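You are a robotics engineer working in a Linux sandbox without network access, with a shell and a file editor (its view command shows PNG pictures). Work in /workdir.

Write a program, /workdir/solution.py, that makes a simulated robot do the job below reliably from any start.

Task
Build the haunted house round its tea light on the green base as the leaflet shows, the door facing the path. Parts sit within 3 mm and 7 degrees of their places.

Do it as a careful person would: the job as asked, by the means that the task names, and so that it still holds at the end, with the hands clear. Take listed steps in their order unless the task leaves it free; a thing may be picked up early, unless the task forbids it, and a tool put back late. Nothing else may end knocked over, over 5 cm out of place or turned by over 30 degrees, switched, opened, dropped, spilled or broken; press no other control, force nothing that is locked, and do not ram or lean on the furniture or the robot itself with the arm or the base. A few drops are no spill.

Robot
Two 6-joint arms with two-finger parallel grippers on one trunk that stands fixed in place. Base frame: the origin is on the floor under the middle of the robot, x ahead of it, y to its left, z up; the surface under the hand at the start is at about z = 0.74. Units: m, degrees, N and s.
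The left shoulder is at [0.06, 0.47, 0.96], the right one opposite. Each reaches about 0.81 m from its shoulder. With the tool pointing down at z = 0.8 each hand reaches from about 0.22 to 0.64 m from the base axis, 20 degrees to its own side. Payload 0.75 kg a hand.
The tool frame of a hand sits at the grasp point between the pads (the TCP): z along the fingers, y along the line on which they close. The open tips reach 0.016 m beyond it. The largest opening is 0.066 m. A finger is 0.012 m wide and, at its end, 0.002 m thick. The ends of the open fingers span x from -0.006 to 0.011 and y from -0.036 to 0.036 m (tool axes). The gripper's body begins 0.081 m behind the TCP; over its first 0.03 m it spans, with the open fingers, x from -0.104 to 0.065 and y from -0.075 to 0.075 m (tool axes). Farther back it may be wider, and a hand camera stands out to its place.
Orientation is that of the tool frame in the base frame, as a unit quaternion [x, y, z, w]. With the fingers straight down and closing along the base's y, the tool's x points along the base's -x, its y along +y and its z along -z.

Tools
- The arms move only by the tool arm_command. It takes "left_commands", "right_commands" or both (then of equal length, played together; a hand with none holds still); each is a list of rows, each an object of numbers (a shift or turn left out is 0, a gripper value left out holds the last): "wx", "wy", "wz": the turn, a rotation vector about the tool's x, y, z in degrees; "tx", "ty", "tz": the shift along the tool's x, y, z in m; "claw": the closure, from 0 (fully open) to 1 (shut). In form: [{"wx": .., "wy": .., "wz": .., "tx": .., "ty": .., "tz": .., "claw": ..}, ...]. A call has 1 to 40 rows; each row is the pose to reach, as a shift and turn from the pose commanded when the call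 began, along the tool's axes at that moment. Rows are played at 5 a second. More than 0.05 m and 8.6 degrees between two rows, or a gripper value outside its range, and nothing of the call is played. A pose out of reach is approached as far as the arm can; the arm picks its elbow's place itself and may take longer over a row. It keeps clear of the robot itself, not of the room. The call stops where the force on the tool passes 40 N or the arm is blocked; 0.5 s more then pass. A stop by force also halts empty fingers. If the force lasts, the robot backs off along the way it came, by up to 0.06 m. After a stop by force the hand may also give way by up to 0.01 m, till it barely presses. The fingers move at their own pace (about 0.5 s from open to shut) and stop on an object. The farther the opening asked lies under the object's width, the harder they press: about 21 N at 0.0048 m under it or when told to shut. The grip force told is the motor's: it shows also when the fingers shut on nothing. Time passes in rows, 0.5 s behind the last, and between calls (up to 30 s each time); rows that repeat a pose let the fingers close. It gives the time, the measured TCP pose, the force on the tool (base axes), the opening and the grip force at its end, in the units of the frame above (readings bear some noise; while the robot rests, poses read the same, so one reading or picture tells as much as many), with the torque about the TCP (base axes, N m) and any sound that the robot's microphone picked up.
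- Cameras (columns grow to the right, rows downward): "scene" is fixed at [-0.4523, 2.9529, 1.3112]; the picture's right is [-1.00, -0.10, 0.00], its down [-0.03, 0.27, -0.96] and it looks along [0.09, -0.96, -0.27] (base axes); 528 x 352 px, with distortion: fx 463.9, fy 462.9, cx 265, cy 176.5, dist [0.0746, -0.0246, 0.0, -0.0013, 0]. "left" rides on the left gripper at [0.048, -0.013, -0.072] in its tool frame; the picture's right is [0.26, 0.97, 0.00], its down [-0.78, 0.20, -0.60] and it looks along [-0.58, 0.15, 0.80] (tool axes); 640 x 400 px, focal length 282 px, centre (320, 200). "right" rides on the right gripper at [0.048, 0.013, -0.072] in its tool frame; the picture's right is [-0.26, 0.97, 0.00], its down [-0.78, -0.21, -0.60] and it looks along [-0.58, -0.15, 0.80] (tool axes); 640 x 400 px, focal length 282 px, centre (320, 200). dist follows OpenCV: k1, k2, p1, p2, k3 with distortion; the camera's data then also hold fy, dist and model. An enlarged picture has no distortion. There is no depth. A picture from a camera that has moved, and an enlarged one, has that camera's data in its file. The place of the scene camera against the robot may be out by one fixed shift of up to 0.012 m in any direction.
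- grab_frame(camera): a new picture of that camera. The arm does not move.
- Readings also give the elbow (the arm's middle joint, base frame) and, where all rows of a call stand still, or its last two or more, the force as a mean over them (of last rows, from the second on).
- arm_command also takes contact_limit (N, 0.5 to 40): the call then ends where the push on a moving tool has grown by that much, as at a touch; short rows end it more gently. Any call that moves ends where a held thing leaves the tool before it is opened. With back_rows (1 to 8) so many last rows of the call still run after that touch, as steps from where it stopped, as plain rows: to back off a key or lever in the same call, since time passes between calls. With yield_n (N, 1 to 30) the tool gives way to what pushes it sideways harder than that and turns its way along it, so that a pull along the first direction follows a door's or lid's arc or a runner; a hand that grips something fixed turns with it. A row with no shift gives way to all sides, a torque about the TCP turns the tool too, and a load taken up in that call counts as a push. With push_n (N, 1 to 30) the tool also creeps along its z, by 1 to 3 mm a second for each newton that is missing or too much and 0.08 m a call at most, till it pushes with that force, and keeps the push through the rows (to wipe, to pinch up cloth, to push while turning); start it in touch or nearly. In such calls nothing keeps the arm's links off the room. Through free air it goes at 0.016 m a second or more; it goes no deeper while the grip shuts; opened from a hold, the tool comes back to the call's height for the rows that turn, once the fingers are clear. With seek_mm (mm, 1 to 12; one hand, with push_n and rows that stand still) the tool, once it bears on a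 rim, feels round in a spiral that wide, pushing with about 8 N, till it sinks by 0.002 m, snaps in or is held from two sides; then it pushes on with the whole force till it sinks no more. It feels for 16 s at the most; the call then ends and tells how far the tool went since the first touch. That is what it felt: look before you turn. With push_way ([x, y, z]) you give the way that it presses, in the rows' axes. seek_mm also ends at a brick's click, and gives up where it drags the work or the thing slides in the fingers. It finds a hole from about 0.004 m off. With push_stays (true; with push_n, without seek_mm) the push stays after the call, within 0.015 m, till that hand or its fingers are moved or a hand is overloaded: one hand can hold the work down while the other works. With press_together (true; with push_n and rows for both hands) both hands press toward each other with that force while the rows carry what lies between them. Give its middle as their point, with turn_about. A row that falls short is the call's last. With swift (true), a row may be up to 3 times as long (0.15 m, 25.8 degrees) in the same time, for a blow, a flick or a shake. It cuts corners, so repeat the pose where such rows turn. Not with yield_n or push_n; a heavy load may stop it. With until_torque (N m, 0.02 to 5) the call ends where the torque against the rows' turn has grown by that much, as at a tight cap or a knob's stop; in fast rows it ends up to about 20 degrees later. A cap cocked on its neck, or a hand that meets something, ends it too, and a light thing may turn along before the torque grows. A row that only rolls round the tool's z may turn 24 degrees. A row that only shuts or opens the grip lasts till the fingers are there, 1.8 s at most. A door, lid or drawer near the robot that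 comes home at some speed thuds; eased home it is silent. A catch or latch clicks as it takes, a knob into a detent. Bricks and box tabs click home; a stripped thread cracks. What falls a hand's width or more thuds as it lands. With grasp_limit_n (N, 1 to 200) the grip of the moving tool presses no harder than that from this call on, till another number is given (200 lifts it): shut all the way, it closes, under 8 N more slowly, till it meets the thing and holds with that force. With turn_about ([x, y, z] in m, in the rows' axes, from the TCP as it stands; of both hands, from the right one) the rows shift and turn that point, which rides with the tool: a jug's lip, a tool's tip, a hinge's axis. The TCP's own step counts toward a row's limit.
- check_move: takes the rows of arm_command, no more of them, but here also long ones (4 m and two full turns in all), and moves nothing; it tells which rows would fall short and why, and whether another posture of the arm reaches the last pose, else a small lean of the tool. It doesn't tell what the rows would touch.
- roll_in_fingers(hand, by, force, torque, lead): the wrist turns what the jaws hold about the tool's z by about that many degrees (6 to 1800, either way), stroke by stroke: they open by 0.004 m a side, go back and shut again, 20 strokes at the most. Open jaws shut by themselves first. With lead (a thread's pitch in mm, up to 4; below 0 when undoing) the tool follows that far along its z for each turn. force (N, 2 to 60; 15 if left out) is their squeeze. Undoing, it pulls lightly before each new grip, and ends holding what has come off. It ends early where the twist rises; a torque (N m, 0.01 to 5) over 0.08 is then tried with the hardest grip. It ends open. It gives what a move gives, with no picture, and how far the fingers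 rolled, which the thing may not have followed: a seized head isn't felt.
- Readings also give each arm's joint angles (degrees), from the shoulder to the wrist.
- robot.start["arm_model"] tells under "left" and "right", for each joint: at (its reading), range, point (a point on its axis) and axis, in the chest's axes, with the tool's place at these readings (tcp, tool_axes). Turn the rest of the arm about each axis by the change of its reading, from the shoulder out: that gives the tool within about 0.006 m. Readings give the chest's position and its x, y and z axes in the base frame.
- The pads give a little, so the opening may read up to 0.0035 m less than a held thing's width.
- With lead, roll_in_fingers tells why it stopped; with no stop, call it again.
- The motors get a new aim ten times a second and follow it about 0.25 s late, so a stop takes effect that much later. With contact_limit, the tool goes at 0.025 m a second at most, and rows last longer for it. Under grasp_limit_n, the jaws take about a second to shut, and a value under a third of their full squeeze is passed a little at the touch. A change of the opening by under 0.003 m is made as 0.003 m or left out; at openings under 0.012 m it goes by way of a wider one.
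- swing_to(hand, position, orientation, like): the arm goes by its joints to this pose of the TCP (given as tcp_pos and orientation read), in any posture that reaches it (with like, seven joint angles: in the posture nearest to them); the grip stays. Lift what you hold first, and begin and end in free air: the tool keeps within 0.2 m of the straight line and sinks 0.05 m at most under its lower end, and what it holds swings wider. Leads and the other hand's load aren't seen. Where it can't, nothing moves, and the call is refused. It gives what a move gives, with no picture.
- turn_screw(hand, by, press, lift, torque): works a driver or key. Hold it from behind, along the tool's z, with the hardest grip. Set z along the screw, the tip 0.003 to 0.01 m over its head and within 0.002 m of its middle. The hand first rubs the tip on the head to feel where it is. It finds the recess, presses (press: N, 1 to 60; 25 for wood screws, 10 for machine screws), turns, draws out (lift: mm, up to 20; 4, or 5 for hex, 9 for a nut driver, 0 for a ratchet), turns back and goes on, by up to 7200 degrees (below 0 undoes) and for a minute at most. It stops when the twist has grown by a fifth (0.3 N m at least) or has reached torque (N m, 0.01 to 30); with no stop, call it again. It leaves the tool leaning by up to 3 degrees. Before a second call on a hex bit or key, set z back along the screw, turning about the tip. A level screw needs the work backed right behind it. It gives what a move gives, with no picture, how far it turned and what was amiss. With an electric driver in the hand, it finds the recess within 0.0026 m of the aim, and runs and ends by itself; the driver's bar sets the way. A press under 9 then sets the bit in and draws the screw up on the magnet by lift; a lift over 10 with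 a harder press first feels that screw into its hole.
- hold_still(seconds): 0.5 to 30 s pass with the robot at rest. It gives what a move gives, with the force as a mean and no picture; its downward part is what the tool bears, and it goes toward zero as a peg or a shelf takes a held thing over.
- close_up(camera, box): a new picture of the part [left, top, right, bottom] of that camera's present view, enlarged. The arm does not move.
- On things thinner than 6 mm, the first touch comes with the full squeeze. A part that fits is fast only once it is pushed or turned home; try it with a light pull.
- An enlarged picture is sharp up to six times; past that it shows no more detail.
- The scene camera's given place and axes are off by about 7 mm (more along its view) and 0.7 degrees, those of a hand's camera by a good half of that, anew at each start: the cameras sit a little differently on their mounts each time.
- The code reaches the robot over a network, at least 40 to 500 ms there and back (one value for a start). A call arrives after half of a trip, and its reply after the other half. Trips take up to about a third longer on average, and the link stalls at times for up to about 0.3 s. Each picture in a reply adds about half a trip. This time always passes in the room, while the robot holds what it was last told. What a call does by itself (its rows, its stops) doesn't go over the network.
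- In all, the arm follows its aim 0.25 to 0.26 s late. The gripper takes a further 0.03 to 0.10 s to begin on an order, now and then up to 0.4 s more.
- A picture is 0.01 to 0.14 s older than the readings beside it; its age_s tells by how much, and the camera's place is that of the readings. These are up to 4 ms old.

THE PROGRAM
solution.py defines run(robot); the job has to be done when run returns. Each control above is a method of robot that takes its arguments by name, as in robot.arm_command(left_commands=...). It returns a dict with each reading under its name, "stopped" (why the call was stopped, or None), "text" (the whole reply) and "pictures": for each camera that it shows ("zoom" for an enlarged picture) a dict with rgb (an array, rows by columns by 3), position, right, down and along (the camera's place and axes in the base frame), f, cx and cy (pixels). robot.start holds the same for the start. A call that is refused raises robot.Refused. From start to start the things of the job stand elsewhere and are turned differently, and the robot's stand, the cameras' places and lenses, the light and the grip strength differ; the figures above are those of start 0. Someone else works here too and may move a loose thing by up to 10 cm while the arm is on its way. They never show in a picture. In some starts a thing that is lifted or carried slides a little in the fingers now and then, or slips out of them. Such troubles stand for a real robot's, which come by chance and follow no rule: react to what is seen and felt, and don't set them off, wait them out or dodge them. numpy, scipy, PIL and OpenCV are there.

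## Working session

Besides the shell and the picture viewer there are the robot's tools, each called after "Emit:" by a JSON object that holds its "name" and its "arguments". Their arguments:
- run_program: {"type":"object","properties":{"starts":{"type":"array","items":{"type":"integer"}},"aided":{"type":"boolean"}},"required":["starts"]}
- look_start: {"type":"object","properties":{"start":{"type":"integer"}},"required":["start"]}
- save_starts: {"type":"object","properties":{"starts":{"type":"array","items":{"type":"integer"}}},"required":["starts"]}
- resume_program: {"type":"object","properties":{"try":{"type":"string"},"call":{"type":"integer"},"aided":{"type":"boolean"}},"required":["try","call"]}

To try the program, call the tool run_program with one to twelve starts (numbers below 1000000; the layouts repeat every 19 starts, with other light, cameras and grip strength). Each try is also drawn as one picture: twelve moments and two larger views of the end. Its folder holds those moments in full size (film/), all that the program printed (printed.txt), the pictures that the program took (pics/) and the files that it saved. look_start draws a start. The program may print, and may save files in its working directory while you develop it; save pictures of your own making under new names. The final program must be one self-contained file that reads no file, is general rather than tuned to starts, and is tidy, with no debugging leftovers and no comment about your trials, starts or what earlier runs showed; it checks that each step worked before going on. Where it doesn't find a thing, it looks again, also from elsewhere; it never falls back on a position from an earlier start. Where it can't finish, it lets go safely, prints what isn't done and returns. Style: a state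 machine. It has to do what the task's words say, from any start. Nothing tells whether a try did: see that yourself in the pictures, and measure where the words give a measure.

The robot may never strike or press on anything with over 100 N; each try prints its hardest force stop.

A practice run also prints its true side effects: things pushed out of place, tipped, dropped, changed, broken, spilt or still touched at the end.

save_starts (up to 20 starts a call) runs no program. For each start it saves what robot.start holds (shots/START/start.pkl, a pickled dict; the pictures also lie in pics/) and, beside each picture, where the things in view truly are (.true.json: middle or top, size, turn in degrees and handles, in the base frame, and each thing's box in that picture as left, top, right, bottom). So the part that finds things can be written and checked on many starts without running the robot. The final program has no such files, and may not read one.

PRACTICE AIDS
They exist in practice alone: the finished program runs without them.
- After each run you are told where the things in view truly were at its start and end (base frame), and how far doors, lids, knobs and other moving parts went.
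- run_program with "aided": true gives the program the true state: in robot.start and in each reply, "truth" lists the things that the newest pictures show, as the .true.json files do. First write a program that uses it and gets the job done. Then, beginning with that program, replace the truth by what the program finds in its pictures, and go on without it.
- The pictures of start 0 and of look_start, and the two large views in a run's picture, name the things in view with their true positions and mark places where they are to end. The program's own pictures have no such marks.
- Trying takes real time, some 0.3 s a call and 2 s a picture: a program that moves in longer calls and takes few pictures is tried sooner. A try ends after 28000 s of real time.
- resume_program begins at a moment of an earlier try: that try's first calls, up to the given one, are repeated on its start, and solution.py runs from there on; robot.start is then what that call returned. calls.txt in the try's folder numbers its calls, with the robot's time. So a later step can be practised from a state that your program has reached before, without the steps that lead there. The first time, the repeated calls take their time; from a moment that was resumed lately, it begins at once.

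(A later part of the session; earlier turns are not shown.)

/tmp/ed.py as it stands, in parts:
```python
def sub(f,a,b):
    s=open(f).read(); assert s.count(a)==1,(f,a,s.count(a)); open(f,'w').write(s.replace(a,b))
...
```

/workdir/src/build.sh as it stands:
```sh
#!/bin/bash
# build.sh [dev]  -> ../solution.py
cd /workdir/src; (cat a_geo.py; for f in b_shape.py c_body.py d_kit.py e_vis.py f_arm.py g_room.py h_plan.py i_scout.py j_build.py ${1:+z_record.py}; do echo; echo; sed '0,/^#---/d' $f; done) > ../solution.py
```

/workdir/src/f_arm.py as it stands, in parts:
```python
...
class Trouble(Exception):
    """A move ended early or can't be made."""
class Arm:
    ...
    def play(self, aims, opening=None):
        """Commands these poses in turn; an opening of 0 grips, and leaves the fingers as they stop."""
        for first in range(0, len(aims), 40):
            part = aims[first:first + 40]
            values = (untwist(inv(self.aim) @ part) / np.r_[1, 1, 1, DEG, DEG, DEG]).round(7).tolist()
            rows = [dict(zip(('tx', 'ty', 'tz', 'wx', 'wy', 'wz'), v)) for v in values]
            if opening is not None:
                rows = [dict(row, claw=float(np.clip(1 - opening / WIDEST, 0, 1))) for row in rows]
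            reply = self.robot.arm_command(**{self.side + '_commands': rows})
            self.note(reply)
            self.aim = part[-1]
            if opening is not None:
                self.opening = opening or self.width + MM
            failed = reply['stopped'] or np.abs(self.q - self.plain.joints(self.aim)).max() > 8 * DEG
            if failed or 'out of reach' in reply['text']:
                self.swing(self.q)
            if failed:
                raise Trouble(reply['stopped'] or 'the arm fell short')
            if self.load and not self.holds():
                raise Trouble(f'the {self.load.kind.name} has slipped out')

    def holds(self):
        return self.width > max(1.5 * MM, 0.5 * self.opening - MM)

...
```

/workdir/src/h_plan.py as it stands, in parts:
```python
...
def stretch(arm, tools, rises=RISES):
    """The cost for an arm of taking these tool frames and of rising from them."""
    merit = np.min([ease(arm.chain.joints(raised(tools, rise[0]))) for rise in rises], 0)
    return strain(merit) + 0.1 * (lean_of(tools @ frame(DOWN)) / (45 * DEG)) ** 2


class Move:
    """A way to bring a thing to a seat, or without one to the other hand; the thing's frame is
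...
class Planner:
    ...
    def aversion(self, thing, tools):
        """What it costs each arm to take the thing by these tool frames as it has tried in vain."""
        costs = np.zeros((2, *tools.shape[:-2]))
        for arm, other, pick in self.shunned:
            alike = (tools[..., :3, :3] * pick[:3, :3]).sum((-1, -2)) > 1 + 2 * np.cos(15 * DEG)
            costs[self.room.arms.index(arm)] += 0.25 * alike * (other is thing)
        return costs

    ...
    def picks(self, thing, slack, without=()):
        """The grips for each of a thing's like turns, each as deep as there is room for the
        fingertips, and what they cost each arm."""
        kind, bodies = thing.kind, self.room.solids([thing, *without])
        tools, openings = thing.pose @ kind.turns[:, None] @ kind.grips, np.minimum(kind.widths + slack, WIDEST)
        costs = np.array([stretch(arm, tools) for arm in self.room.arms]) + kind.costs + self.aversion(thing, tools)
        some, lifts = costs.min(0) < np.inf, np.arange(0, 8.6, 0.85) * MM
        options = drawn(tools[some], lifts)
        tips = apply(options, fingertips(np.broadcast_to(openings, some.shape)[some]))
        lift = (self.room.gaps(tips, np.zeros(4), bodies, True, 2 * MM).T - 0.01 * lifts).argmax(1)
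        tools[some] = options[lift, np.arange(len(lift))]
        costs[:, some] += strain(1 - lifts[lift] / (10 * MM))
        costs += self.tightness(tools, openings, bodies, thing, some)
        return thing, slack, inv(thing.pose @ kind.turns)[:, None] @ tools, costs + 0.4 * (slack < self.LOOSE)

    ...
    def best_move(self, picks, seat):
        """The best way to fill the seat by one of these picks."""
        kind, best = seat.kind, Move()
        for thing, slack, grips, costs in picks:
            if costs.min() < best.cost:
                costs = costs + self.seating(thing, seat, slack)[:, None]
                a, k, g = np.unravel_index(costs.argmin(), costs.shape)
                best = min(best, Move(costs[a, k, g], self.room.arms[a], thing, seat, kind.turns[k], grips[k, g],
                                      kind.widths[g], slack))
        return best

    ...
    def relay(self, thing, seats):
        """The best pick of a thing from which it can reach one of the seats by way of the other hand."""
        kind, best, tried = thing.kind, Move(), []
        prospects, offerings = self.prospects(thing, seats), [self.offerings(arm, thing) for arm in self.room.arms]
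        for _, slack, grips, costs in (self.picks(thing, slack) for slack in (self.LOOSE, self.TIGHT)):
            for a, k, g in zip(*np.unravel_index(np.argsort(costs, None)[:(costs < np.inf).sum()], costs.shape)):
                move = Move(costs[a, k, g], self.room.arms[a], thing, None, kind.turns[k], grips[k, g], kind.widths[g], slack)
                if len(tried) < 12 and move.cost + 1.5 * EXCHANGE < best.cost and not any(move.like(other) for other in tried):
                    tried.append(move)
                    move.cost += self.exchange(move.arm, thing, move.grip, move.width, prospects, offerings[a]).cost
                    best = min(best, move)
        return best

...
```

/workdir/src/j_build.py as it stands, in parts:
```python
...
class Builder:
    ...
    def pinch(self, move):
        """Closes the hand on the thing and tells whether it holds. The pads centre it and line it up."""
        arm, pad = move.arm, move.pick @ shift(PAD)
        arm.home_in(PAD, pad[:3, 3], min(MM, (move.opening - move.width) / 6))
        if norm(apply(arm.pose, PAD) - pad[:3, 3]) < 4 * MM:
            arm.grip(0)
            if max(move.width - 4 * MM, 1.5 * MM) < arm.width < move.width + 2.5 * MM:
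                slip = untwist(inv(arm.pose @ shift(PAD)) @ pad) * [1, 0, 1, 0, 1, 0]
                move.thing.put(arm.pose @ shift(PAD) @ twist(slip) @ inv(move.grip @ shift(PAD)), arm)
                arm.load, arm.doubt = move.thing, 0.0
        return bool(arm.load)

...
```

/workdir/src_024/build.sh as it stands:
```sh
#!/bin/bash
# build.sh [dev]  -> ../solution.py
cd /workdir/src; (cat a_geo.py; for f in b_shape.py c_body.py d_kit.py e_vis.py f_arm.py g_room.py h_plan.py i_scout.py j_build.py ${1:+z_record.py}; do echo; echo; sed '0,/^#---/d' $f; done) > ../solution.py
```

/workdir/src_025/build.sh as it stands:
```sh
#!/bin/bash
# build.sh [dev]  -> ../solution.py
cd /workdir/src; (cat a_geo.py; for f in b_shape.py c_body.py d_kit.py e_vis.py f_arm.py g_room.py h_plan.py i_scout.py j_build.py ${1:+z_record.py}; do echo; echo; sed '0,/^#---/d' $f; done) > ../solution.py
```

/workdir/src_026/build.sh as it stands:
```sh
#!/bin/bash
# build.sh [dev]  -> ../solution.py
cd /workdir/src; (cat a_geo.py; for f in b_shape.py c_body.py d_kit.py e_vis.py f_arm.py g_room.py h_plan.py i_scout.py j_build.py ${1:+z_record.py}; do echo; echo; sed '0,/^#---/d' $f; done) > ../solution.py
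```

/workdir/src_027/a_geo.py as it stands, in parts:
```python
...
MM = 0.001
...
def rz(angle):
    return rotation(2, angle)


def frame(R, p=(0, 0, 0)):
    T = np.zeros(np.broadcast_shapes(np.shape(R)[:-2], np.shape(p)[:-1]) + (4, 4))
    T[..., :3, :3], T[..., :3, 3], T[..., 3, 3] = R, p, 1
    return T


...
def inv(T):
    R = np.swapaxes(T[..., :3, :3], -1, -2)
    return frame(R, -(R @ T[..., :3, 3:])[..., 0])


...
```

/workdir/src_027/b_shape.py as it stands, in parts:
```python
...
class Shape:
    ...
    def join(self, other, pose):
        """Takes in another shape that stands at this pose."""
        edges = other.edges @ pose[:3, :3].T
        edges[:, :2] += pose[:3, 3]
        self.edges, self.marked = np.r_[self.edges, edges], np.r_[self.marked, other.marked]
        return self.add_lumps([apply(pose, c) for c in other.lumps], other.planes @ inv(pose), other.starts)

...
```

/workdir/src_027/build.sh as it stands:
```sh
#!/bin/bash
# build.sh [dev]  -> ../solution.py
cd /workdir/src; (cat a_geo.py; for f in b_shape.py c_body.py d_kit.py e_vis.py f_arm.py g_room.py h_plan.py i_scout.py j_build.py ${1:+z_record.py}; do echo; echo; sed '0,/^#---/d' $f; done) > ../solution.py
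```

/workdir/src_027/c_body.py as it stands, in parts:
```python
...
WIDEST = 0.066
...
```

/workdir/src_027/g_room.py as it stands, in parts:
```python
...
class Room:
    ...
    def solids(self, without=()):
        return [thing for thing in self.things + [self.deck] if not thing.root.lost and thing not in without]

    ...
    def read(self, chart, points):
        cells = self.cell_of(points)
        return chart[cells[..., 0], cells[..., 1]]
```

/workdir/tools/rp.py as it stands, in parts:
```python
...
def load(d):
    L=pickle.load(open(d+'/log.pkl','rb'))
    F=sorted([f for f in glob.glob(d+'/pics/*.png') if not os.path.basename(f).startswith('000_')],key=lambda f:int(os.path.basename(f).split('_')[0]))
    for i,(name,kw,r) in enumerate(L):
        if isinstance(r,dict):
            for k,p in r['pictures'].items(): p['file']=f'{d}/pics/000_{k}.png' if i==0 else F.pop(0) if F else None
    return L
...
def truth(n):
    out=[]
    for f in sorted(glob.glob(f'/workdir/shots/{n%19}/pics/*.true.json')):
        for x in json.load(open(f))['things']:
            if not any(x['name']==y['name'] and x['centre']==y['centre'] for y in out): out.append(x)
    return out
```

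```bash
cd /workdir/tools; export OMP_NUM_THREADS=1; sed -n 278,290p ../src/h_plan.py; grep -n "chimney .* w 21" ../runs/02[4567]_*/trace.txt | cut -c1-200; python - <<'E'
from rp import *
import subprocess
for l in subprocess.getoutput('grep "approach.*chimney .* w 21" /workdir/runs/02[4567]_*/trace.txt').split('\n'):
    d=os.path.dirname(l.split(':')[0]); c=int(l.split(':')[1].split()[0]); side='left' if ' left ' in l else 'right'
    L=pickle.load(open(d+'/log.pkl','rb')); print(d[-12:],' '.join(f"{r['time_s']:.0f}:{r[side+'_width']*1000:.1f}" for n,k,r in L[c+8:c+32] if isinstance(r,dict) and 'time_s' in r and side+'_width' in r))
for t in truth(16): 
    if t['name']=='chimney': print(t)
E
```

```text
            for seat in step:
                frames[seat.kind] = frames[seat.support.kind] @ seat.spot
                house.append(Thing(seat.kind, room.base.pose @ frames[seat.kind]))
            picks = {kind: [self.picks(thing, self.LOOSE, taken)[3].min(1) for thing in room.spare(kind)]
                     for kind in {seat.kind for seat in step}}
            for seat in room.empty(step):
                kind, place = seat.kind, frames[seat.support.kind] @ seat.spot
                part = Thing(kind, room.base.pose @ place)
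                costs = np.array(picks[kind]) + self.tightness(part.pose @ kind.grips, kind.widths + self.LOOSE, built, part)
                best = np.full((len(costs), len(sites)), 3.0)
                for a, arm in enumerate(room.arms):
                    some = costs[:, a].min(0) < 2
                    reach = stretch(arm, sites[:, None] @ (place @ kind.grips[some]), RISES[::2])
../runs/026_start73/trace.txt:346: 542 == approach t=825 cpu=115 chimney left cost 1.04 tilt 40 w 21+11 at [605.1 6.6 739.5] 88 to [309.9 127.7 889.5]
../runs/027_start111/trace.txt:300: 456 == approach t=797 cpu=100 chimney left cost 1.01 tilt 40 w 21+11 at [602.9 7.6 740.0] 88 to [313.6 126.9 889.5]
/026_start73 845:31.9 846:31.9 847:31.9 848:31.9 849:19.7 851:19.7 860:14.2 868:13.9 870:13.9 874:13.9 878:13.9 884:13.9 886:13.9 887:13.9 888:13.9 889:13.9
027_start111 818:32.0 819:32.0 820:19.8 822:19.8 831:13.9 839:13.9 842:13.9 847:13.9 854:13.9 862:13.9 870:13.9 874:13.9 876:13.9 876:13.9 877:13.9 878:13.9 882:13.9 886:13.9
{'name': 'chimney', 'centre': [0.375, -0.217, 0.756], 'size': [0.015, 0.015, 0.032], 'yaw': 37.0, 'tilt': 0, 'foot_top_z': [0.74, 0.772]}
{'name': 'chimney', 'centre': [0.607, 0.0, 0.756], 'size': [0.015, 0.015, 0.032], 'yaw': -93.0, 'tilt': 0, 'foot_top_z': [0.74, 0.772]}
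```

```bash
cd /workdir/src; export OMP_NUM_THREADS=1; python - <<'E'
exec(open('/tmp/ed.py').read())
sub('h_plan.py','''        """The grips for each of a thing's like turns, each as deep as there is room for the
        fingertips, and what they cost each arm."""
        kind, bodies = thing.kind, self.room.solids([thing, *without])
        tools, openings = thing.pose @ kind.turns[:, None] @ kind.grips, np.minimum(kind.widths + slack, WIDEST)
        costs = np.array([stretch(arm, tools) for arm in self.room.arms]) + kind.costs + self.aversion(thing, tools)
''','''        """A thing's like turns, the grips for each, as deep as there is room for the fingertips, and what
        they cost each arm. A square thing that stands free may be taken askew: the pads square it up."""
        kind, bodies = thing.kind, self.room.solids([thing, *without])
        skews = np.radians([0, -22, 22, 45] if len(kind.turns) == 4 and thing.upright and not thing.parent else [0])
        turns = (frame(rz(skews))[:, None] @ kind.turns).reshape(-1, 4, 4)
        tools, openings = thing.pose @ turns[:, None] @ kind.grips, np.minimum(kind.widths + slack, WIDEST)
        costs = np.array([stretch(arm, tools) for arm in self.room.arms]) + kind.costs + self.aversion(thing, tools)
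        costs += 1.8 * np.abs(skews).repeat(len(kind.turns))[:, None]
''')
sub('h_plan.py',"        return thing, slack, inv(thing.pose @ kind.turns)[:, None] @ tools, costs","        return thing, slack, turns, inv(thing.pose @ turns)[:, None] @ tools, costs")
sub('h_plan.py',"        for thing, slack, grips, costs in picks:","        for thing, slack, turns, grips, costs in picks:")
sub('h_plan.py',"""                best = min(best, Move(costs[a, k, g], self.room.arms[a], thing, seat, kind.turns[k], grips[k, g],
                                      kind.widths[g], slack))""","""                move = Move(costs[a, k, g], self.room.arms[a], thing, seat, turns[k], grips[k, g], kind.widths[g], slack)
                best = min(best, move)""")
sub('h_plan.py',"        for _, slack, grips, costs in (self.picks","        for _, slack, turns, grips, costs in (self.picks")
sub('h_plan.py',"thing, None, kind.turns[k], grips[k, g], kind.widths[g], slack)","thing, None, turns[k], grips[k, g], kind.widths[g], slack)")
sub('h_plan.py',"taken)[3].min(1)","taken)[-1].min(1)")
sub('j_build.py',"< arm.width < move.width + 2.5 * MM:","< arm.width < move.width * np.abs(move.turn[0]).sum() + 2.5 * MM:")
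sub('f_arm.py',"""                raise Trouble(f'the {self.load.kind.name} has slipped out')
""","""                raise Trouble(f'the {self.load.kind.name} has slipped out')
            if self.load and self.width < self.opening - 2 * MM:
                self.opening = self.width + MM
""")
E
grep -n "picks(" *.py ../tools/fallen.py| cut -c1-150; cd ../tools; (V=1 python dry.py 16 | tail -8 | cut -c1-200 &) ; V=1 python dry.py 4 14 | grep -v "post\|wall" | cut -c1-200
```

```text
h_plan.py:80:    def picks(self, thing, slack, without=()):
h_plan.py:121:                picks = [self.picks(thing, slack) for thing in things or self.room.spare(kind)]
h_plan.py:259:        for _, slack, turns, grips, costs in (self.picks(thing, slack) for slack in (self.LOOSE, self.TIGHT)):
h_plan.py:284:            picks = {kind: [self.picks(thing, self.LOOSE, taken)[-1].min(1) for thing in room.spare(kind)]
 27s roof left 0.00 w20 tilt 0>0 [473. 330. 740.] l0 -> [373.89 125.61 864.  ] l0
 29s chimney right 0.33 w15 tilt 50>50 [ 375. -217.  740.] l0 -> [392.6  143.67 890.  ] l0
 30s chimney left 1.21 w15 tilt 50>50 [607.   0. 740.] l0 -> [355.19 107.55 890.  ] l0
 31s bat right 0.25 w8 tilt 50>50 [ 436.56 -114.27  744.  ] l0 -> [373.89 125.61 890.  ] l0
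 32s gravestone right 0.57 w8 tilt 30>30 [367.41 -27.05 744.  ] l0 -> [280.67 132.9  744.  ] l0
 33s tree left 0.09 w8 tilt 20>20 [426.2 -29.9 744. ] l0 -> [372.74 221.81 744.  ] l0
The house is built.
16 calls 142 noway 2 rot 5342 mingap 35 seen [0.8 1.  1.  0.9 0.8 0.9 0.8 0.9 0.9 0.8 0.8 0.6 0.7 0.6 0.5 0.7] 35s tea :45/56/0.3s post:37/44/0.2s post:37/44/0.2s post:35/44/0.4s post:37/44/0.4s wind:
 24s tea light left 0.01 w37 tilt 10>10 [345. 138. 740.] l0 -> [315. 285. 740.] l0
 24s base left 0.00 w55 tilt 0>0 [530. 162. 740.] l0 -> [380. 100. 740.] l0
 26s tea light left 0.25 w37 tilt 0>0 [315. 285. 740.] l0 -> [399.92  98.26 754.  ] l0
 37s upper storey left 0.08 w44 tilt 20>20 [641. 451. 740.] l0 -> [399.92  98.26 814.  ] l0
 38s roof left 0.03 w20 tilt 10>10 [333. 444. 740.] l0 -> [399.92  98.26 864.  ] l0
 41s chimney right 2.41 w12 tilt 6>80 [ 401.77 -235.21  745.8 ] l86 -> [397.66  72.36 890.  ] l0
 41s chimney left 0.93 w15 tilt 40>40 [626.  58. 740.] l0 -> [402.19 124.16 890.  ] l0
 43s bat right 0.25 w8 tilt 50>50 [ 471.59 -156.76  744.  ] l0 -> [399.92  98.26 890.  ] l0
 45s tree left 0.17 w8 tilt 30>30 [435.67 -79.73 744.  ] l0 -> [335.94 170.11 744.  ] l0
 45s gravestone right 0.07 w8 tilt 20>20 [378.87 -95.18 744.  ] l0 -> [324.79  42.59 744.  ] l0
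The house is built.
 15s roof left 0.00 w20 tilt 0>0 [374.  98. 740.] l0 -> [555. 360. 740.] l0
 16s chimney left 0.00 w15 tilt 0>0 [361.  12. 740.] l0 -> [410. 350. 740.] l0
 16s chimney left 0.01 w15 tilt 10>10 [398.  -1. 740.] l0 -> [250. 155. 740.] l0
 17s base left 0.29 w50 tilt 20>20 [537. -11. 740.] l0 -> [380.  60. 740.] l0
 18s tea light left 0.51 w37 tilt 20>20 [281. 370. 740.] l0 -> [399.56  55.84 754.  ] l0
 32s upper storey left 0.08 w44 tilt 20>20 [573. 193. 740.] l0 -> [399.56  55.84 814.  ] l0
 33s roof left 0.01 w20 tilt 10>10 [555. 360. 740.] l0 -> [399.56  55.84 864.  ] l0
 35s chimney left 0.04 w15 tilt 20>20 [410. 350. 740.] l0 -> [394.16  30.41 890.  ] l0
 36s chimney left 0.01 w15 tilt 10>10 [250. 155. 740.] l0 -> [404.97  81.27 890.  ] l0
 37s bat right 0.40 w8 tilt 40>40 [ 305.96 -188.18  744.  ] l0 -> [399.56  55.84 890.  ] l0
 39s gravestone right 0.40 w8 tilt 20>20 [263.53 -85.28 744.  ] l0 -> [318.2    9.75 744.  ] l0
 40s tree left 0.09 w8 tilt 30>30 [ 319.25 -104.23  744.  ] l0 -> [344.81 134.95 744.  ] l0
The house is built.
```

```bash
cd /workdir; src/build.sh dev; cp -r src src_028; python -c "import ast;ast.parse(open('solution.py').read())"
```

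```text
(no output)
```

Emit:
{"name": "run_program", "arguments": {"starts": [112,113,114,115,116,117,118,119,120,121,123,130]}}

```text
start 112: the program ran to its end; ended at 1061 s after 676 calls; force stops 0; side effects: none; picture: runs/028_start112/film.png
truly, at the start (base frame, m): graveyard base middle [0.568, -0.012, 0.749], turned -180.0 degrees; battery tea light middle [0.356, -0.036, 0.758], turned 93.0 degrees; window wall middle [0.425, 0.215, 0.776], turned -112.0 degrees; window wall middle [0.396, 0.226, 0.776], turned -112.0 degrees; window wall middle [0.366, 0.238, 0.776], turned -112.0 degrees; door wall middle [0.336, 0.25, 0.776], turned -112.0 degrees; grooved corner post middle [0.5, -0.182, 0.782], turned -102.0 degrees; grooved corner post middle [0.491, -0.225, 0.782], turned -102.0 degrees; grooved corner post middle [0.482, -0.268, 0.782], turned -102.0 degrees; grooved corner post middle [0.473, -0.311, 0.782], turned -102.0 degrees; upper storey middle [0.604, 0.176, 0.768], turned 40.0 degrees; slate roof middle [0.537, 0.322, 0.758], turned -62.0 degrees; chimney middle [0.572, -0.328, 0.756], turned 176.0 degrees; chimney middle [0.7, -0.266, 0.756], turned -27.0 degrees; roof bat middle [0.422, -0.274, 0.775], turned -102.0 degrees; gravestone middle [0.384, -0.169, 0.766], turned -102.0 degrees
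truly, at the end (base frame, m): graveyard base middle [0.373, -0.02, 0.749], turned -92.0 degrees; window wall middle [0.391, -0.057, 0.786], turned 178.0 degrees; door wall middle [0.357, -0.019, 0.786], turned 88.0 degrees; grooved corner post middle [0.43, 0.014, 0.782], turned -92.0 degrees; grooved corner post middle [0.428, -0.058, 0.782], turned -92.0 degrees; grooved corner post middle [0.355, -0.056, 0.782], turned -92.0 degrees; upper storey middle [0.394, -0.02, 0.842], turned 88.0 degrees; slate roof middle [0.394, -0.02, 0.882], turned 88.0 degrees; chimney middle [0.395, 0.006, 0.906], turned 178.0 degrees; chimney middle [0.393, -0.046, 0.906], turned -92.0 degrees; roof bat middle [0.393, -0.02, 0.921], turned -92.0 degrees; gravestone middle [0.321, -0.08, 0.766], turned -92.0 degrees; dead tree middle [0.325, 0.048, 0.778], turned -92.0 degrees; earring box middle [0.387, -0.525, 0.748], turned -84.0 degrees; wall holder middle [0.379, 0.233, 0.747], turned -111.0 degrees; post holder middle [0.427, -0.236, 0.747], turned -102.0 degrees
Setback: the window wall does not sit well
The house is built.

start 113: the program ran to its end; ended at 1005 s after 626 calls; force stops 0; side effects: none; picture: runs/028_start113/film.png
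truly, at the start (base frame, m): graveyard base middle [0.384, 0.027, 0.749], turned -87.0 degrees; battery tea light middle [0.226, 0.386, 0.758], turned -132.0 degrees; window wall middle [0.375, 0.28, 0.776], turned -71.0 degrees; window wall middle [0.345, 0.27, 0.776], turned -71.0 degrees; window wall middle [0.315, 0.26, 0.776], turned -71.0 degrees; door wall middle [0.284, 0.25, 0.776], turned -71.0 degrees; grooved corner post middle [0.402, -0.151, 0.782], turned -103.0 degrees; grooved corner post middle [0.392, -0.193, 0.782], turned -103.0 degrees; grooved corner post middle [0.382, -0.236, 0.782], turned -103.0 degrees; grooved corner post middle [0.371, -0.279, 0.782], turned -103.0 degrees; upper storey middle [0.539, 0.335, 0.768], turned 40.0 degrees; slate roof middle [0.398, 0.403, 0.758], turned 54.0 degrees; chimney middle [0.513, -0.016, 0.756], turned -176.0 degrees; roof bat middle [0.321, -0.24, 0.775], turned -103.0 degrees; gravestone middle [0.287, -0.134, 0.766], turned -103.0 degrees; dead tree middle [0.341, -0.157, 0.778], turned -103.0 degrees
truly, at the end (base frame, m): graveyard base middle [0.345, 0.023, 0.749], turned -88.0 degrees; window wall middle [0.367, -0.012, 0.786], turned -178.0 degrees; window wall middle [0.364, 0.06, 0.786], turned 2.0 degrees; door wall middle [0.33, 0.023, 0.786], turned -87.0 degrees; grooved corner post middle [0.4, 0.062, 0.782], turned 2.0 degrees; grooved corner post middle [0.328, 0.058, 0.782], turned 2.0 degrees; grooved corner post middle [0.331, -0.014, 0.782], turned -88.0 degrees; grooved corner post middle [0.403, -0.011, 0.782], turned 2.0 degrees; upper storey middle [0.366, 0.024, 0.842], turned -88.0 degrees; slate roof middle [0.367, 0.024, 0.882], turned 92.0 degrees; chimney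 middle [0.367, -0.002, 0.906], turned 92.0 degrees; chimney middle [0.366, 0.05, 0.906], turned -178.0 degrees; roof bat middle [0.367, 0.024, 0.921], turned -88.0 degrees; gravestone middle [0.298, -0.041, 0.766], turned -87.0 degrees; dead tree middle [0.293, 0.087, 0.778], turned -88.0 degrees; earring box middle [0.287, -0.475, 0.748], turned -84.0 degrees
Setback: the post does not sit well
Setback: the upper storey did not go in
Setback: the tree is not seen in the hand
The house is built.

start 114: the program ran to its end; ended at 1296 s after 847 calls; force stops 0; side effects: none; picture: runs/028_start114/film.png
truly, at the start (base frame, m): graveyard base middle [0.544, -0.031, 0.749], turned -17.0 degrees; battery tea light middle [0.339, 0.034, 0.758], turned -8.0 degrees; window wall middle [0.452, 0.202, 0.776], turned -103.0 degrees; window wall middle [0.421, 0.209, 0.776], turned -103.0 degrees; window wall middle [0.39, 0.216, 0.776], turned -103.0 degrees; door wall middle [0.359, 0.223, 0.776], turned -103.0 degrees; grooved corner post middle [0.506, -0.182, 0.782], turned -90.0 degrees; grooved corner post middle [0.506, -0.226, 0.782], turned -90.0 degrees; grooved corner post middle [0.506, -0.27, 0.782], turned -90.0 degrees; grooved corner post middle [0.506, -0.314, 0.782], turned -90.0 degrees; upper storey middle [0.563, 0.179, 0.768], turned -67.0 degrees; slate roof middle [0.36, 0.329, 0.758], turned -146.0 degrees; chimney middle [0.636, -0.189, 0.756], turned -147.0 degrees; chimney middle [0.309, -0.324, 0.756], turned 71.0 degrees; roof bat middle [0.448, -0.288, 0.775], turned -90.0 degrees; gravestone middle [0.39, -0.192, 0.766], turned -90.0 degrees
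truly, at the end (base frame, m): graveyard base middle [0.384, 0.001, 0.749], turned -4.0 degrees; battery tea light middle [0.386, 0.02, 0.772], turned -57.0 degrees; window wall middle [0.35, 0.024, 0.786], turned 86.0 degrees; door wall middle [0.384, -0.015, 0.786], turned -4.0 degrees; grooved corner post middle [0.419, -0.017, 0.782], turned 86.0 degrees; grooved corner post middle [0.347, -0.012, 0.782], turned -4.0 degrees; grooved corner post middle [0.352, 0.06, 0.782], turned 86.0 degrees; upper storey middle [0.387, 0.022, 0.842], turned -4.0 degrees; slate roof middle [0.387, 0.022, 0.882], turned -4.0 degrees; roof bat middle [0.429, -0.414, 0.771], turned 90.0 degrees; gravestone middle [0.388, -0.193, 0.766], turned -90.0 degrees; dead tree middle [0.446, -0.203, 0.778], turned -90.0 degrees; earring box middle [0.387, -0.525, 0.748], turned -84.0 degrees; post holder middle [0.446, -0.248, 0.747], turned -90.0 degrees; wall holder middle [0.406, 0.212, 0.747], turned -103.0 degrees
Setback: the chimney does not sit well
Setback: the bat did not go in
Setback: the bat did not go in
Setback: the bat did not go in
Setback: the bat did not go in
Setback: the bat did not go in
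Setback: the bat did not go in
Setback: the bat did not go in
Setback: the bat did not go in
Setback: the bat did not go in
Setback: the bat did not go in
Setback: the bat did not go in
Setback: the bat did not go in
Setback: the bat did not go in
Setback: the bat did not go in
Setback: the bat did not go in
Setback: the bat did not go in
Not done: bat, tree, gravestone.

start 115: the program ran to its end; ended at 1071 s after 627 calls; force stops 0; side effects: none; picture: runs/028_start115/film.png
truly, at the start (base frame, m): graveyard base middle [0.49, 0.078, 0.749], turned -167.0 degrees; battery tea light middle [0.364, 0.418, 0.758], turned 179.0 degrees; window wall middle [0.43, 0.278, 0.776], turned -75.0 degrees; window wall middle [0.399, 0.269, 0.776], turned -75.0 degrees; window wall middle [0.368, 0.261, 0.776], turned -75.0 degrees; door wall middle [0.337, 0.253, 0.776], turned -75.0 degrees; grooved corner post middle [0.536, -0.076, 0.782], turned -78.0 degrees; upper storey middle [0.601, 0.258, 0.768], turned -171.0 degrees; slate roof middle [0.469, 0.378, 0.758], turned 20.0 degrees; roof bat middle [0.501, -0.192, 0.775], turned -78.0 degrees; gravestone middle [0.424, -0.111, 0.766], turned -78.0 degrees; dead tree middle [0.483, -0.108, 0.778], turned -78.0 degrees; wall holder middle [0.383, 0.265, 0.747], turned -75.0 degrees; earring box middle [0.387, -0.425, 0.748], turned -84.0 degrees
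truly, at the end (base frame, m): graveyard base middle [0.379, 0.088, 0.749], turned -93.0 degrees; window wall middle [0.399, 0.051, 0.786], turned -3.0 degrees; window wall middle [0.402, 0.123, 0.786], turned -3.0 degrees; window wall middle [0.436, 0.086, 0.786], turned 87.0 degrees; door wall middle [0.364, 0.089, 0.786], turned -92.0 degrees; grooved corner post middle [0.434, 0.049, 0.782], turned -3.0 degrees; grooved corner post middle [0.362, 0.053, 0.782], turned -3.0 degrees; grooved corner post middle [0.365, 0.125, 0.782], turned -93.0 degrees; grooved corner post middle [0.437, 0.122, 0.782], turned -93.0 degrees; upper storey middle [0.4, 0.087, 0.842], turned 88.0 degrees; slate roof middle [0.401, 0.087, 0.882], turned -92.0 degrees; chimney middle [0.401, 0.113, 0.906], turned -91.0 degrees; chimney middle [0.4, 0.061, 0.906], turned -92.0 degrees; roof bat middle [0.4, 0.087, 0.921], turned -92.0 degrees; gravestone middle [0.327, 0.028, 0.766], turned -93.0 degrees; dead tree middle [0.332, 0.156, 0.778], turned -93.0 degrees
Setback: the post did not go in
The house is built.

start 116: the program ran to its end; ended at 1164 s after 660 calls; force stops 0; side effects: none; picture: runs/028_start116/film.png
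truly, at the start (base frame, m): graveyard base middle [0.463, 0.103, 0.749], turned -68.0 degrees; battery tea light middle [0.262, 0.412, 0.758], turned 38.0 degrees; window wall middle [0.32, 0.282, 0.776], turned -90.0 degrees; window wall middle [0.288, 0.282, 0.776], turned -90.0 degrees; window wall middle [0.256, 0.282, 0.776], turned -90.0 degrees; door wall middle [0.224, 0.282, 0.776], turned -90.0 degrees; grooved corner post middle [0.565, -0.07, 0.782], turned -99.0 degrees; grooved corner post middle [0.559, -0.113, 0.782], turned -99.0 degrees; grooved corner post middle [0.552, -0.157, 0.782], turned -99.0 degrees; grooved corner post middle [0.546, -0.2, 0.782], turned -99.0 degrees; upper storey middle [0.505, 0.329, 0.768], turned -10.0 degrees; slate roof middle [0.381, 0.406, 0.758], turned 154.0 degrees; chimney middle [0.471, -0.292, 0.756], turned 77.0 degrees; chimney middle [0.281, 0.158, 0.756], turned 59.0 degrees; roof bat middle [0.492, -0.166, 0.775], turned -99.0 degrees; gravestone middle [0.449, -0.063, 0.766], turned -99.0 degrees
truly, at the end (base frame, m): graveyard base middle [0.325, 0.043, 0.749], turned -54.0 degrees; battery tea light middle [0.342, 0.055, 0.772], turned 137.0 degrees; window wall middle [0.364, 0.026, 0.786], turned 37.0 degrees; door wall middle [0.312, 0.033, 0.786], turned 126.0 degrees; grooved corner post middle [0.334, 0.004, 0.782], turned -54.0 degrees; grooved corner post middle [0.392, 0.047, 0.782], turned -144.0 degrees; grooved corner post middle [0.291, 0.063, 0.782], turned -55.0 degrees; upper storey middle [0.342, 0.055, 0.842], turned -54.0 degrees; slate roof middle [0.343, 0.055, 0.882], turned 126.0 degrees; chimney middle [0.328, 0.075, 0.906], turned 36.0 degrees; chimney middle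 [0.359, 0.034, 0.906], turned 126.0 degrees; roof bat middle [0.344, 0.055, 0.921], turned -54.0 degrees; gravestone middle [0.321, -0.036, 0.766], turned -54.0 degrees; dead tree middle [0.246, 0.067, 0.778], turned -54.0 degrees; earring box middle [0.287, -0.425, 0.748], turned -84.0 degrees; wall holder middle [0.274, 0.281, 0.747], turned -90.0 degrees
Setback: the post did not go in
Setback: the roof is not where it was
The house is built.

start 117: the program ran to its end; ended at 1628 s after 874 calls; force stops 0; side effects: none; picture: runs/028_start117/film.png
truly, at the start (base frame, m): graveyard base middle [0.329, 0.126, 0.749], turned 114.0 degrees; battery tea light middle [0.372, 0.426, 0.758], turned 29.0 degrees; window wall middle [0.385, 0.33, 0.776], turned -75.0 degrees; window wall middle [0.354, 0.322, 0.776], turned -75.0 degrees; window wall middle [0.323, 0.314, 0.776], turned -75.0 degrees; door wall middle [0.292, 0.305, 0.776], turned -75.0 degrees; grooved corner post middle [0.502, -0.065, 0.782], turned -95.0 degrees; grooved corner post middle [0.499, -0.109, 0.782], turned -95.0 degrees; grooved corner post middle [0.495, -0.153, 0.782], turned -95.0 degrees; grooved corner post middle [0.492, -0.196, 0.782], turned -95.0 degrees; upper storey middle [0.535, 0.275, 0.768], turned 171.0 degrees; slate roof middle [0.582, 0.422, 0.758], turned -11.0 degrees; chimney middle [0.286, -0.175, 0.756], turned -170.0 degrees; roof bat middle [0.436, -0.166, 0.775], turned -95.0 degrees; gravestone middle [0.386, -0.067, 0.766], turned -95.0 degrees; dead tree middle [0.443, -0.081, 0.778], turned -95.0 degrees
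truly, at the end (base frame, m): graveyard base middle [0.299, 0.076, 0.749], turned 100.0 degrees; window wall middle [0.242, 0.067, 0.786], turned -77.0 degrees; window wall middle [0.286, 0.037, 0.786], turned -170.0 degrees; window wall middle [0.272, 0.109, 0.786], turned -169.0 degrees; door wall middle [0.314, 0.08, 0.786], turned 101.0 degrees; grooved corner post middle [0.307, 0.153, 0.762], turned 151.0 degrees; grooved corner post middle [0.25, 0.031, 0.782], turned 10.0 degrees; grooved corner post middle [0.241, 0.143, 0.762], turned -14.0 degrees; grooved corner post middle [0.321, 0.044, 0.782], turned 10.0 degrees; upper storey middle [0.28, 0.073, 0.841], turned 100.0 degrees; slate roof middle [0.28, 0.074, 0.881], turned -80.0 degrees; chimney middle [0.275, 0.1, 0.904], turned -80.0 degrees; chimney middle [0.284, 0.049, 0.906], turned 100.0 degrees; roof bat middle [0.28, 0.075, 0.92], turned 101.0 degrees; gravestone middle [0.337, 0.146, 0.766], turned 100.0 degrees; dead tree middle [0.36, 0.02, 0.778], turned 100.0 degrees
Setback: the window wall does not sit well
Setback: the window wall does not sit well
Setback: the window wall did not go in
Setback: the window wall does not sit well
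Setback: the window wall does not sit well
Setback: the window wall does not sit well
Setback: stopped in row 8 (left hand): the held thing left the tool; the commanded pose is now the measured one
Setback: the upper storey did not go in
The house is built.

start 118: the program ran to its end; ended at 1110 s after 689 calls; force stops 1, the hardest at 40 N; side effects: none; picture: runs/028_start118/film.png
truly, at the start (base frame, m): graveyard base middle [0.53, 0.162, 0.749], turned -5.0 degrees; battery tea light middle [0.345, 0.138, 0.758], turned -157.0 degrees; window wall middle [0.494, 0.328, 0.776], turned -98.0 degrees; window wall middle [0.462, 0.333, 0.776], turned -98.0 degrees; window wall middle [0.43, 0.338, 0.776], turned -98.0 degrees; door wall middle [0.399, 0.343, 0.776], turned -98.0 degrees; grooved corner post middle [0.479, -0.036, 0.782], turned -65.0 degrees; grooved corner post middle [0.498, -0.076, 0.782], turned -65.0 degrees; grooved corner post middle [0.517, -0.116, 0.782], turned -65.0 degrees; grooved corner post middle [0.535, -0.156, 0.782], turned -65.0 degrees; upper storey middle [0.641, 0.451, 0.768], turned 108.0 degrees; slate roof middle [0.333, 0.444, 0.758], turned 9.0 degrees; chimney middle [0.401, -0.219, 0.747], turned 102.0 degrees; chimney middle [0.63, 0.054, 0.756], turned 72.0 degrees; roof bat middle [0.472, -0.157, 0.775], turned -65.0 degrees; gravestone middle [0.379, -0.095, 0.766], turned -65.0 degrees
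truly, at the end (base frame, m): graveyard base middle [0.369, 0.098, 0.749], turned -94.0 degrees; battery tea light middle [0.389, 0.096, 0.772], turned 97.0 degrees; window wall middle [0.387, 0.061, 0.786], turned -3.0 degrees; window wall middle [0.391, 0.132, 0.786], turned -3.0 degrees; door wall middle [0.353, 0.099, 0.786], turned -94.0 degrees; grooved corner post middle [0.427, 0.13, 0.782], turned -94.0 degrees; grooved corner post middle [0.355, 0.135, 0.782], turned -93.0 degrees; grooved corner post middle [0.35, 0.063, 0.782], turned -4.0 degrees; grooved corner post middle [0.422, 0.058, 0.782], turned -94.0 degrees; upper storey middle [0.389, 0.097, 0.842], turned 86.0 degrees; slate roof middle [0.39, 0.098, 0.882], turned 86.0 degrees; chimney middle [0.388, 0.072, 0.906], turned -94.0 degrees; chimney middle [0.392, 0.124, 0.906], turned 87.0 degrees; roof bat middle [0.39, 0.098, 0.921], turned -94.0 degrees; gravestone middle [0.315, 0.039, 0.766], turned -94.0 degrees; dead tree middle [0.323, 0.167, 0.778], turned -96.0 degrees
Setback: stopped in row 7 (left hand): the held thing left the tool; the commanded pose is now the measured one
Setback: stopped in row 1 (left hand): the force on the tool passed its limit at 40 N (the readings are from after the stop); the commanded pose is now the measured one
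Setback: the chimney was not gripped well
Setback: the base is not where it was
The house is built.

start 119: the program ran to its end; ended at 1033 s after 672 calls; force stops 0; side effects: none; picture: runs/028_start119/film.png
truly, at the start (base frame, m): graveyard base middle [0.406, -0.031, 0.749], turned -6.0 degrees; battery tea light middle [0.672, 0.31, 0.758], turned 13.0 degrees; window wall middle [0.456, 0.173, 0.776], turned -93.0 degrees; window wall middle [0.424, 0.175, 0.776], turned -93.0 degrees; window wall middle [0.392, 0.176, 0.776], turned -93.0 degrees; door wall middle [0.36, 0.178, 0.776], turned -93.0 degrees; grooved corner post middle [0.484, -0.175, 0.782], turned -76.0 degrees; grooved corner post middle [0.495, -0.218, 0.782], turned -76.0 degrees; grooved corner post middle [0.505, -0.261, 0.782], turned -76.0 degrees; grooved corner post middle [0.516, -0.303, 0.782], turned -76.0 degrees; upper storey middle [0.586, 0.188, 0.768], turned -36.0 degrees; slate roof middle [0.359, 0.316, 0.758], turned -51.0 degrees; chimney middle [0.596, -0.147, 0.756], turned -165.0 degrees; chimney middle [0.642, -0.278, 0.756], turned -92.0 degrees; roof bat middle [0.454, -0.292, 0.775], turned -76.0 degrees; gravestone middle [0.374, -0.214, 0.766], turned -76.0 degrees
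truly, at the end (base frame, m): graveyard base middle [0.382, -0.033, 0.749], turned -5.0 degrees; battery tea light middle [0.384, -0.014, 0.772], turned 37.0 degrees; window wall middle [0.348, -0.01, 0.786], turned 85.0 degrees; window wall middle [0.42, -0.016, 0.786], turned 86.0 degrees; door wall middle [0.38, -0.049, 0.786], turned -5.0 degrees; grooved corner post middle [0.351, 0.026, 0.782], turned -5.0 degrees; grooved corner post middle [0.345, -0.047, 0.782], turned -5.0 degrees; grooved corner post middle [0.417, -0.052, 0.782], turned -5.0 degrees; upper storey middle [0.384, -0.013, 0.842], turned -5.0 degrees; slate roof middle [0.383, -0.013, 0.882], turned 175.0 degrees; chimney middle [0.357, -0.01, 0.906], turned 176.0 degrees; chimney middle [0.409, -0.014, 0.906], turned -5.0 degrees; roof bat middle [0.383, -0.012, 0.921], turned -5.0 degrees; gravestone middle [0.44, -0.088, 0.766], turned -4.0 degrees; dead tree middle [0.312, -0.078, 0.778], turned -4.0 degrees; earring box middle [0.387, -0.525, 0.748], turned -84.0 degrees
Setback: the roof is not where it was
Setback: the gravestone did not go in
Setback: the gravestone did not go in
Setback: the gravestone did not go in
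The house is built.

start 120: the program ran to its end; ended at 1031 s after 620 calls; force stops 0; side effects: none; picture: runs/028_start120/film.png
truly, at the start (base frame, m): graveyard base middle [0.397, 0.055, 0.749], turned 106.0 degrees; battery tea light middle [0.288, 0.225, 0.758], turned -159.0 degrees; window wall middle [0.486, 0.264, 0.776], turned -92.0 degrees; window wall middle [0.454, 0.265, 0.776], turned -92.0 degrees; window wall middle [0.422, 0.266, 0.776], turned -92.0 degrees; door wall middle [0.39, 0.267, 0.776], turned -92.0 degrees; grooved corner post middle [0.436, -0.15, 0.782], turned -99.0 degrees; grooved corner post middle [0.43, -0.193, 0.782], turned -99.0 degrees; grooved corner post middle [0.423, -0.237, 0.782], turned -99.0 degrees; grooved corner post middle [0.416, -0.28, 0.782], turned -99.0 degrees; upper storey middle [0.637, 0.224, 0.768], turned -113.0 degrees; slate roof middle [0.508, 0.394, 0.758], turned 171.0 degrees; chimney middle [0.548, -0.055, 0.756], turned -142.0 degrees; roof bat middle [0.363, -0.246, 0.775], turned -99.0 degrees; gravestone middle [0.32, -0.143, 0.766], turned -99.0 degrees; dead tree middle [0.376, -0.161, 0.778], turned -99.0 degrees
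truly, at the end (base frame, m): graveyard base middle [0.377, 0.0, 0.749], turned 2.0 degrees; battery tea light middle [0.377, 0.02, 0.772], turned 133.0 degrees; window wall middle [0.34, 0.019, 0.786], turned 93.0 degrees; door wall middle [0.377, -0.016, 0.786], turned 2.0 degrees; grooved corner post middle [0.413, -0.015, 0.782], turned -88.0 degrees; grooved corner post middle [0.339, 0.054, 0.782], turned -88.0 degrees; grooved corner post middle [0.342, -0.018, 0.782], turned 2.0 degrees; upper storey middle [0.377, 0.021, 0.842], turned -178.0 degrees; slate roof middle [0.377, 0.021, 0.882], turned 2.0 degrees; chimney middle [0.352, 0.02, 0.906], turned -88.0 degrees; roof bat middle [0.377, 0.021, 0.921], turned 3.0 degrees; gravestone middle [0.441, -0.048, 0.766], turned 2.0 degrees; dead tree middle [0.312, -0.053, 0.778], turned 3.0 degrees; earring box middle [0.337, -0.475, 0.748], turned -84.0 degrees; post holder middle [0.368, -0.209, 0.747], turned -99.0 degrees; candle tin middle [0.442, -0.475, 0.748], turned -100.0 degrees
The house is built.

start 121: the program ran to its end; ended at 1005 s after 644 calls; force stops 0; side effects: none; picture: runs/028_start121/film.png
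truly, at the start (base frame, m): graveyard base middle [0.386, 0.136, 0.749], turned -92.0 degrees; battery tea light middle [0.312, 0.451, 0.758], turned -95.0 degrees; window wall middle [0.408, 0.36, 0.776], turned -87.0 degrees; window wall middle [0.376, 0.358, 0.776], turned -87.0 degrees; window wall middle [0.344, 0.356, 0.776], turned -87.0 degrees; door wall middle [0.312, 0.355, 0.776], turned -87.0 degrees; grooved corner post middle [0.548, -0.037, 0.782], turned -107.0 degrees; grooved corner post middle [0.535, -0.079, 0.782], turned -107.0 degrees; grooved corner post middle [0.522, -0.121, 0.782], turned -107.0 degrees; grooved corner post middle [0.51, -0.163, 0.782], turned -107.0 degrees; upper storey middle [0.526, 0.332, 0.768], turned -113.0 degrees; slate roof middle [0.435, 0.451, 0.758], turned 177.0 degrees; chimney middle [0.417, -0.254, 0.756], turned -9.0 degrees; roof bat middle [0.462, -0.122, 0.775], turned -107.0 degrees; gravestone middle [0.433, -0.014, 0.766], turned -107.0 degrees; dead tree middle [0.486, -0.04, 0.778], turned -107.0 degrees
truly, at the end (base frame, m): graveyard base middle [0.344, 0.14, 0.749], turned -107.0 degrees; window wall middle [0.373, 0.169, 0.786], turned -17.0 degrees; window wall middle [0.352, 0.1, 0.786], turned -17.0 degrees; door wall middle [0.328, 0.145, 0.786], turned -107.0 degrees; grooved corner post middle [0.339, 0.179, 0.782], turned 163.0 degrees; grooved corner post middle [0.408, 0.158, 0.782], turned -17.0 degrees; grooved corner post middle [0.318, 0.11, 0.782], turned -17.0 degrees; grooved corner post middle [0.387, 0.089, 0.782], turned -17.0 degrees; upper storey middle [0.363, 0.134, 0.842], turned 73.0 degrees; slate roof middle [0.363, 0.134, 0.882], turned 73.0 degrees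; chimney middle [0.356, 0.109, 0.906], turned -107.0 degrees; chimney middle [0.371, 0.159, 0.906], turned -17.0 degrees; roof bat middle [0.363, 0.135, 0.921], turned -107.0 degrees; gravestone middle [0.278, 0.096, 0.766], turned -106.0 degrees; dead tree middle [0.315, 0.218, 0.778], turned -107.0 degrees; earring box middle [0.337, -0.375, 0.748], turned -84.0 degrees
Setback: the post did not go in
Setback: the post did not go in
The house is built.

start 123: the program ran to its end; ended at 755 s after 505 calls; force stops 0; side effects: none; picture: runs/028_start123/film.png
truly, at the start (base frame, m): graveyard base middle [0.306, 0.062, 0.749], turned -9.0 degrees; window wall middle [0.393, 0.256, 0.776], turned -73.0 degrees; window wall middle [0.362, 0.247, 0.776], turned -73.0 degrees; window wall middle [0.332, 0.238, 0.776], turned -73.0 degrees; door wall middle [0.301, 0.228, 0.776], turned -73.0 degrees; grooved corner post middle [0.348, -0.129, 0.782], turned -74.0 degrees; grooved corner post middle [0.36, -0.171, 0.782], turned -74.0 degrees; grooved corner post middle [0.372, -0.213, 0.782], turned -74.0 degrees; grooved corner post middle [0.384, -0.256, 0.782], turned -74.0 degrees; upper storey middle [0.536, 0.28, 0.768], turned -168.0 degrees; slate roof middle [0.476, 0.389, 0.758], turned 2.0 degrees; chimney middle [0.445, 0.025, 0.756], turned -144.0 degrees; chimney middle [0.309, -0.072, 0.756], turned 13.0 degrees; roof bat middle [0.322, -0.247, 0.775], turned -74.0 degrees; dead tree middle [0.298, -0.165, 0.778], turned -74.0 degrees; wall holder middle [0.347, 0.242, 0.747], turned -73.0 degrees
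truly, at the end (base frame, m): graveyard base middle [0.322, 0.002, 0.749], turned -9.0 degrees; battery tea light middle [0.325, 0.021, 0.772], turned -65.0 degrees; window wall middle [0.393, 0.256, 0.776], turned -73.0 degrees; window wall middle [0.362, 0.247, 0.776], turned -73.0 degrees; window wall middle [0.332, 0.238, 0.776], turned -73.0 degrees; door wall middle [0.301, 0.228, 0.776], turned -73.0 degrees; grooved corner post middle [0.366, 0.052, 0.782], turned 172.0 degrees; grooved corner post middle [0.295, 0.063, 0.782], turned 172.0 degrees; grooved corner post middle [0.284, -0.009, 0.782], turned -9.0 degrees; grooved corner post middle [0.346, -0.13, 0.782], turned -74.0 degrees; upper storey middle [0.536, 0.28, 0.768], turned -168.0 degrees; slate roof middle [0.476, 0.389, 0.758], turned 2.0 degrees; chimney middle [0.456, -0.223, 0.756], turned 13.0 degrees; roof bat middle [0.321, -0.247, 0.775], turned -73.0 degrees; gravestone middle [0.238, -0.173, 0.766], turned -74.0 degrees; dead tree middle [0.296, -0.165, 0.778], turned -74.0 degrees
Setback: the post did not go in
Setback: the post did not go in
Setback: the post did not go in
Setback: the post did not go in
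Setback: the post did not go in
Setback: the post did not go in
Setback: the post did not go in
Setback: the post did not go in
Setback: the post did not go in
Setback: the post did not go in
Setback: the post did not go in
Setback: the post did not go in
Setback: the post did not go in
Setback: the post did not go in
Setback: the post did not go in
Setback: the post did not go in
Setback: the post did not go in
Not done: post, window wall, window wall, window wall, door wall, upper storey, roof, chimney, chimney, bat, tree, gravestone.

start 130: the program ran to its end; ended at 1268 s after 695 calls; force stops 0; side effects: none; picture: runs/028_start130/film.png
truly, at the start (base frame, m): graveyard base middle [0.472, 0.153, 0.749], turned 104.0 degrees; battery tea light middle [0.379, 0.493, 0.758], turned -127.0 degrees; window wall middle [0.389, 0.335, 0.776], turned -86.0 degrees; window wall middle [0.357, 0.333, 0.776], turned -86.0 degrees; window wall middle [0.325, 0.331, 0.776], turned -86.0 degrees; door wall middle [0.293, 0.328, 0.776], turned -86.0 degrees; grooved corner post middle [0.481, -0.002, 0.782], turned -83.0 degrees; grooved corner post middle [0.486, -0.046, 0.782], turned -83.0 degrees; grooved corner post middle [0.492, -0.089, 0.782], turned -83.0 degrees; grooved corner post middle [0.498, -0.133, 0.782], turned -83.0 degrees; upper storey middle [0.63, 0.402, 0.768], turned 143.0 degrees; slate roof middle [0.473, 0.33, 0.758], turned -92.0 degrees; chimney middle [0.375, -0.217, 0.756], turned 37.0 degrees; chimney middle [0.607, 0.0, 0.756], turned -93.0 degrees; roof bat middle [0.437, -0.114, 0.775], turned -83.0 degrees; gravestone middle [0.367, -0.028, 0.766], turned -83.0 degrees
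truly, at the end (base frame, m): graveyard base middle [0.348, 0.136, 0.749], turned 59.0 degrees; window wall middle [0.312, 0.115, 0.786], turned 149.0 degrees; window wall middle [0.35, 0.176, 0.786], turned -31.0 degrees; grooved corner post middle [0.343, 0.096, 0.782], turned -121.0 degrees; grooved corner post middle [0.318, 0.195, 0.782], turned 59.0 degrees; grooved corner post middle [0.38, 0.158, 0.782], turned -121.0 degrees; upper storey middle [0.331, 0.145, 0.842], turned 59.0 degrees; slate roof middle [0.331, 0.145, 0.882], turned -121.0 degrees; chimney middle [0.345, 0.167, 0.906], turned 149.0 degrees; chimney middle [0.318, 0.122, 0.906], turned 148.0 degrees; roof bat middle [0.331, 0.145, 0.921], turned 59.0 degrees; gravestone middle [0.423, 0.163, 0.766], turned 59.0 degrees; dead tree middle [0.357, 0.053, 0.778], turned 59.0 degrees; earring box middle [0.337, -0.375, 0.748], turned -84.0 degrees; candle tin middle [0.442, -0.375, 0.748], turned -100.0 degrees
Setback: the upper storey is not seen in the hand
Setback: the upper storey did not go in
Setback: the chimney does not sit well
The house is built.
```

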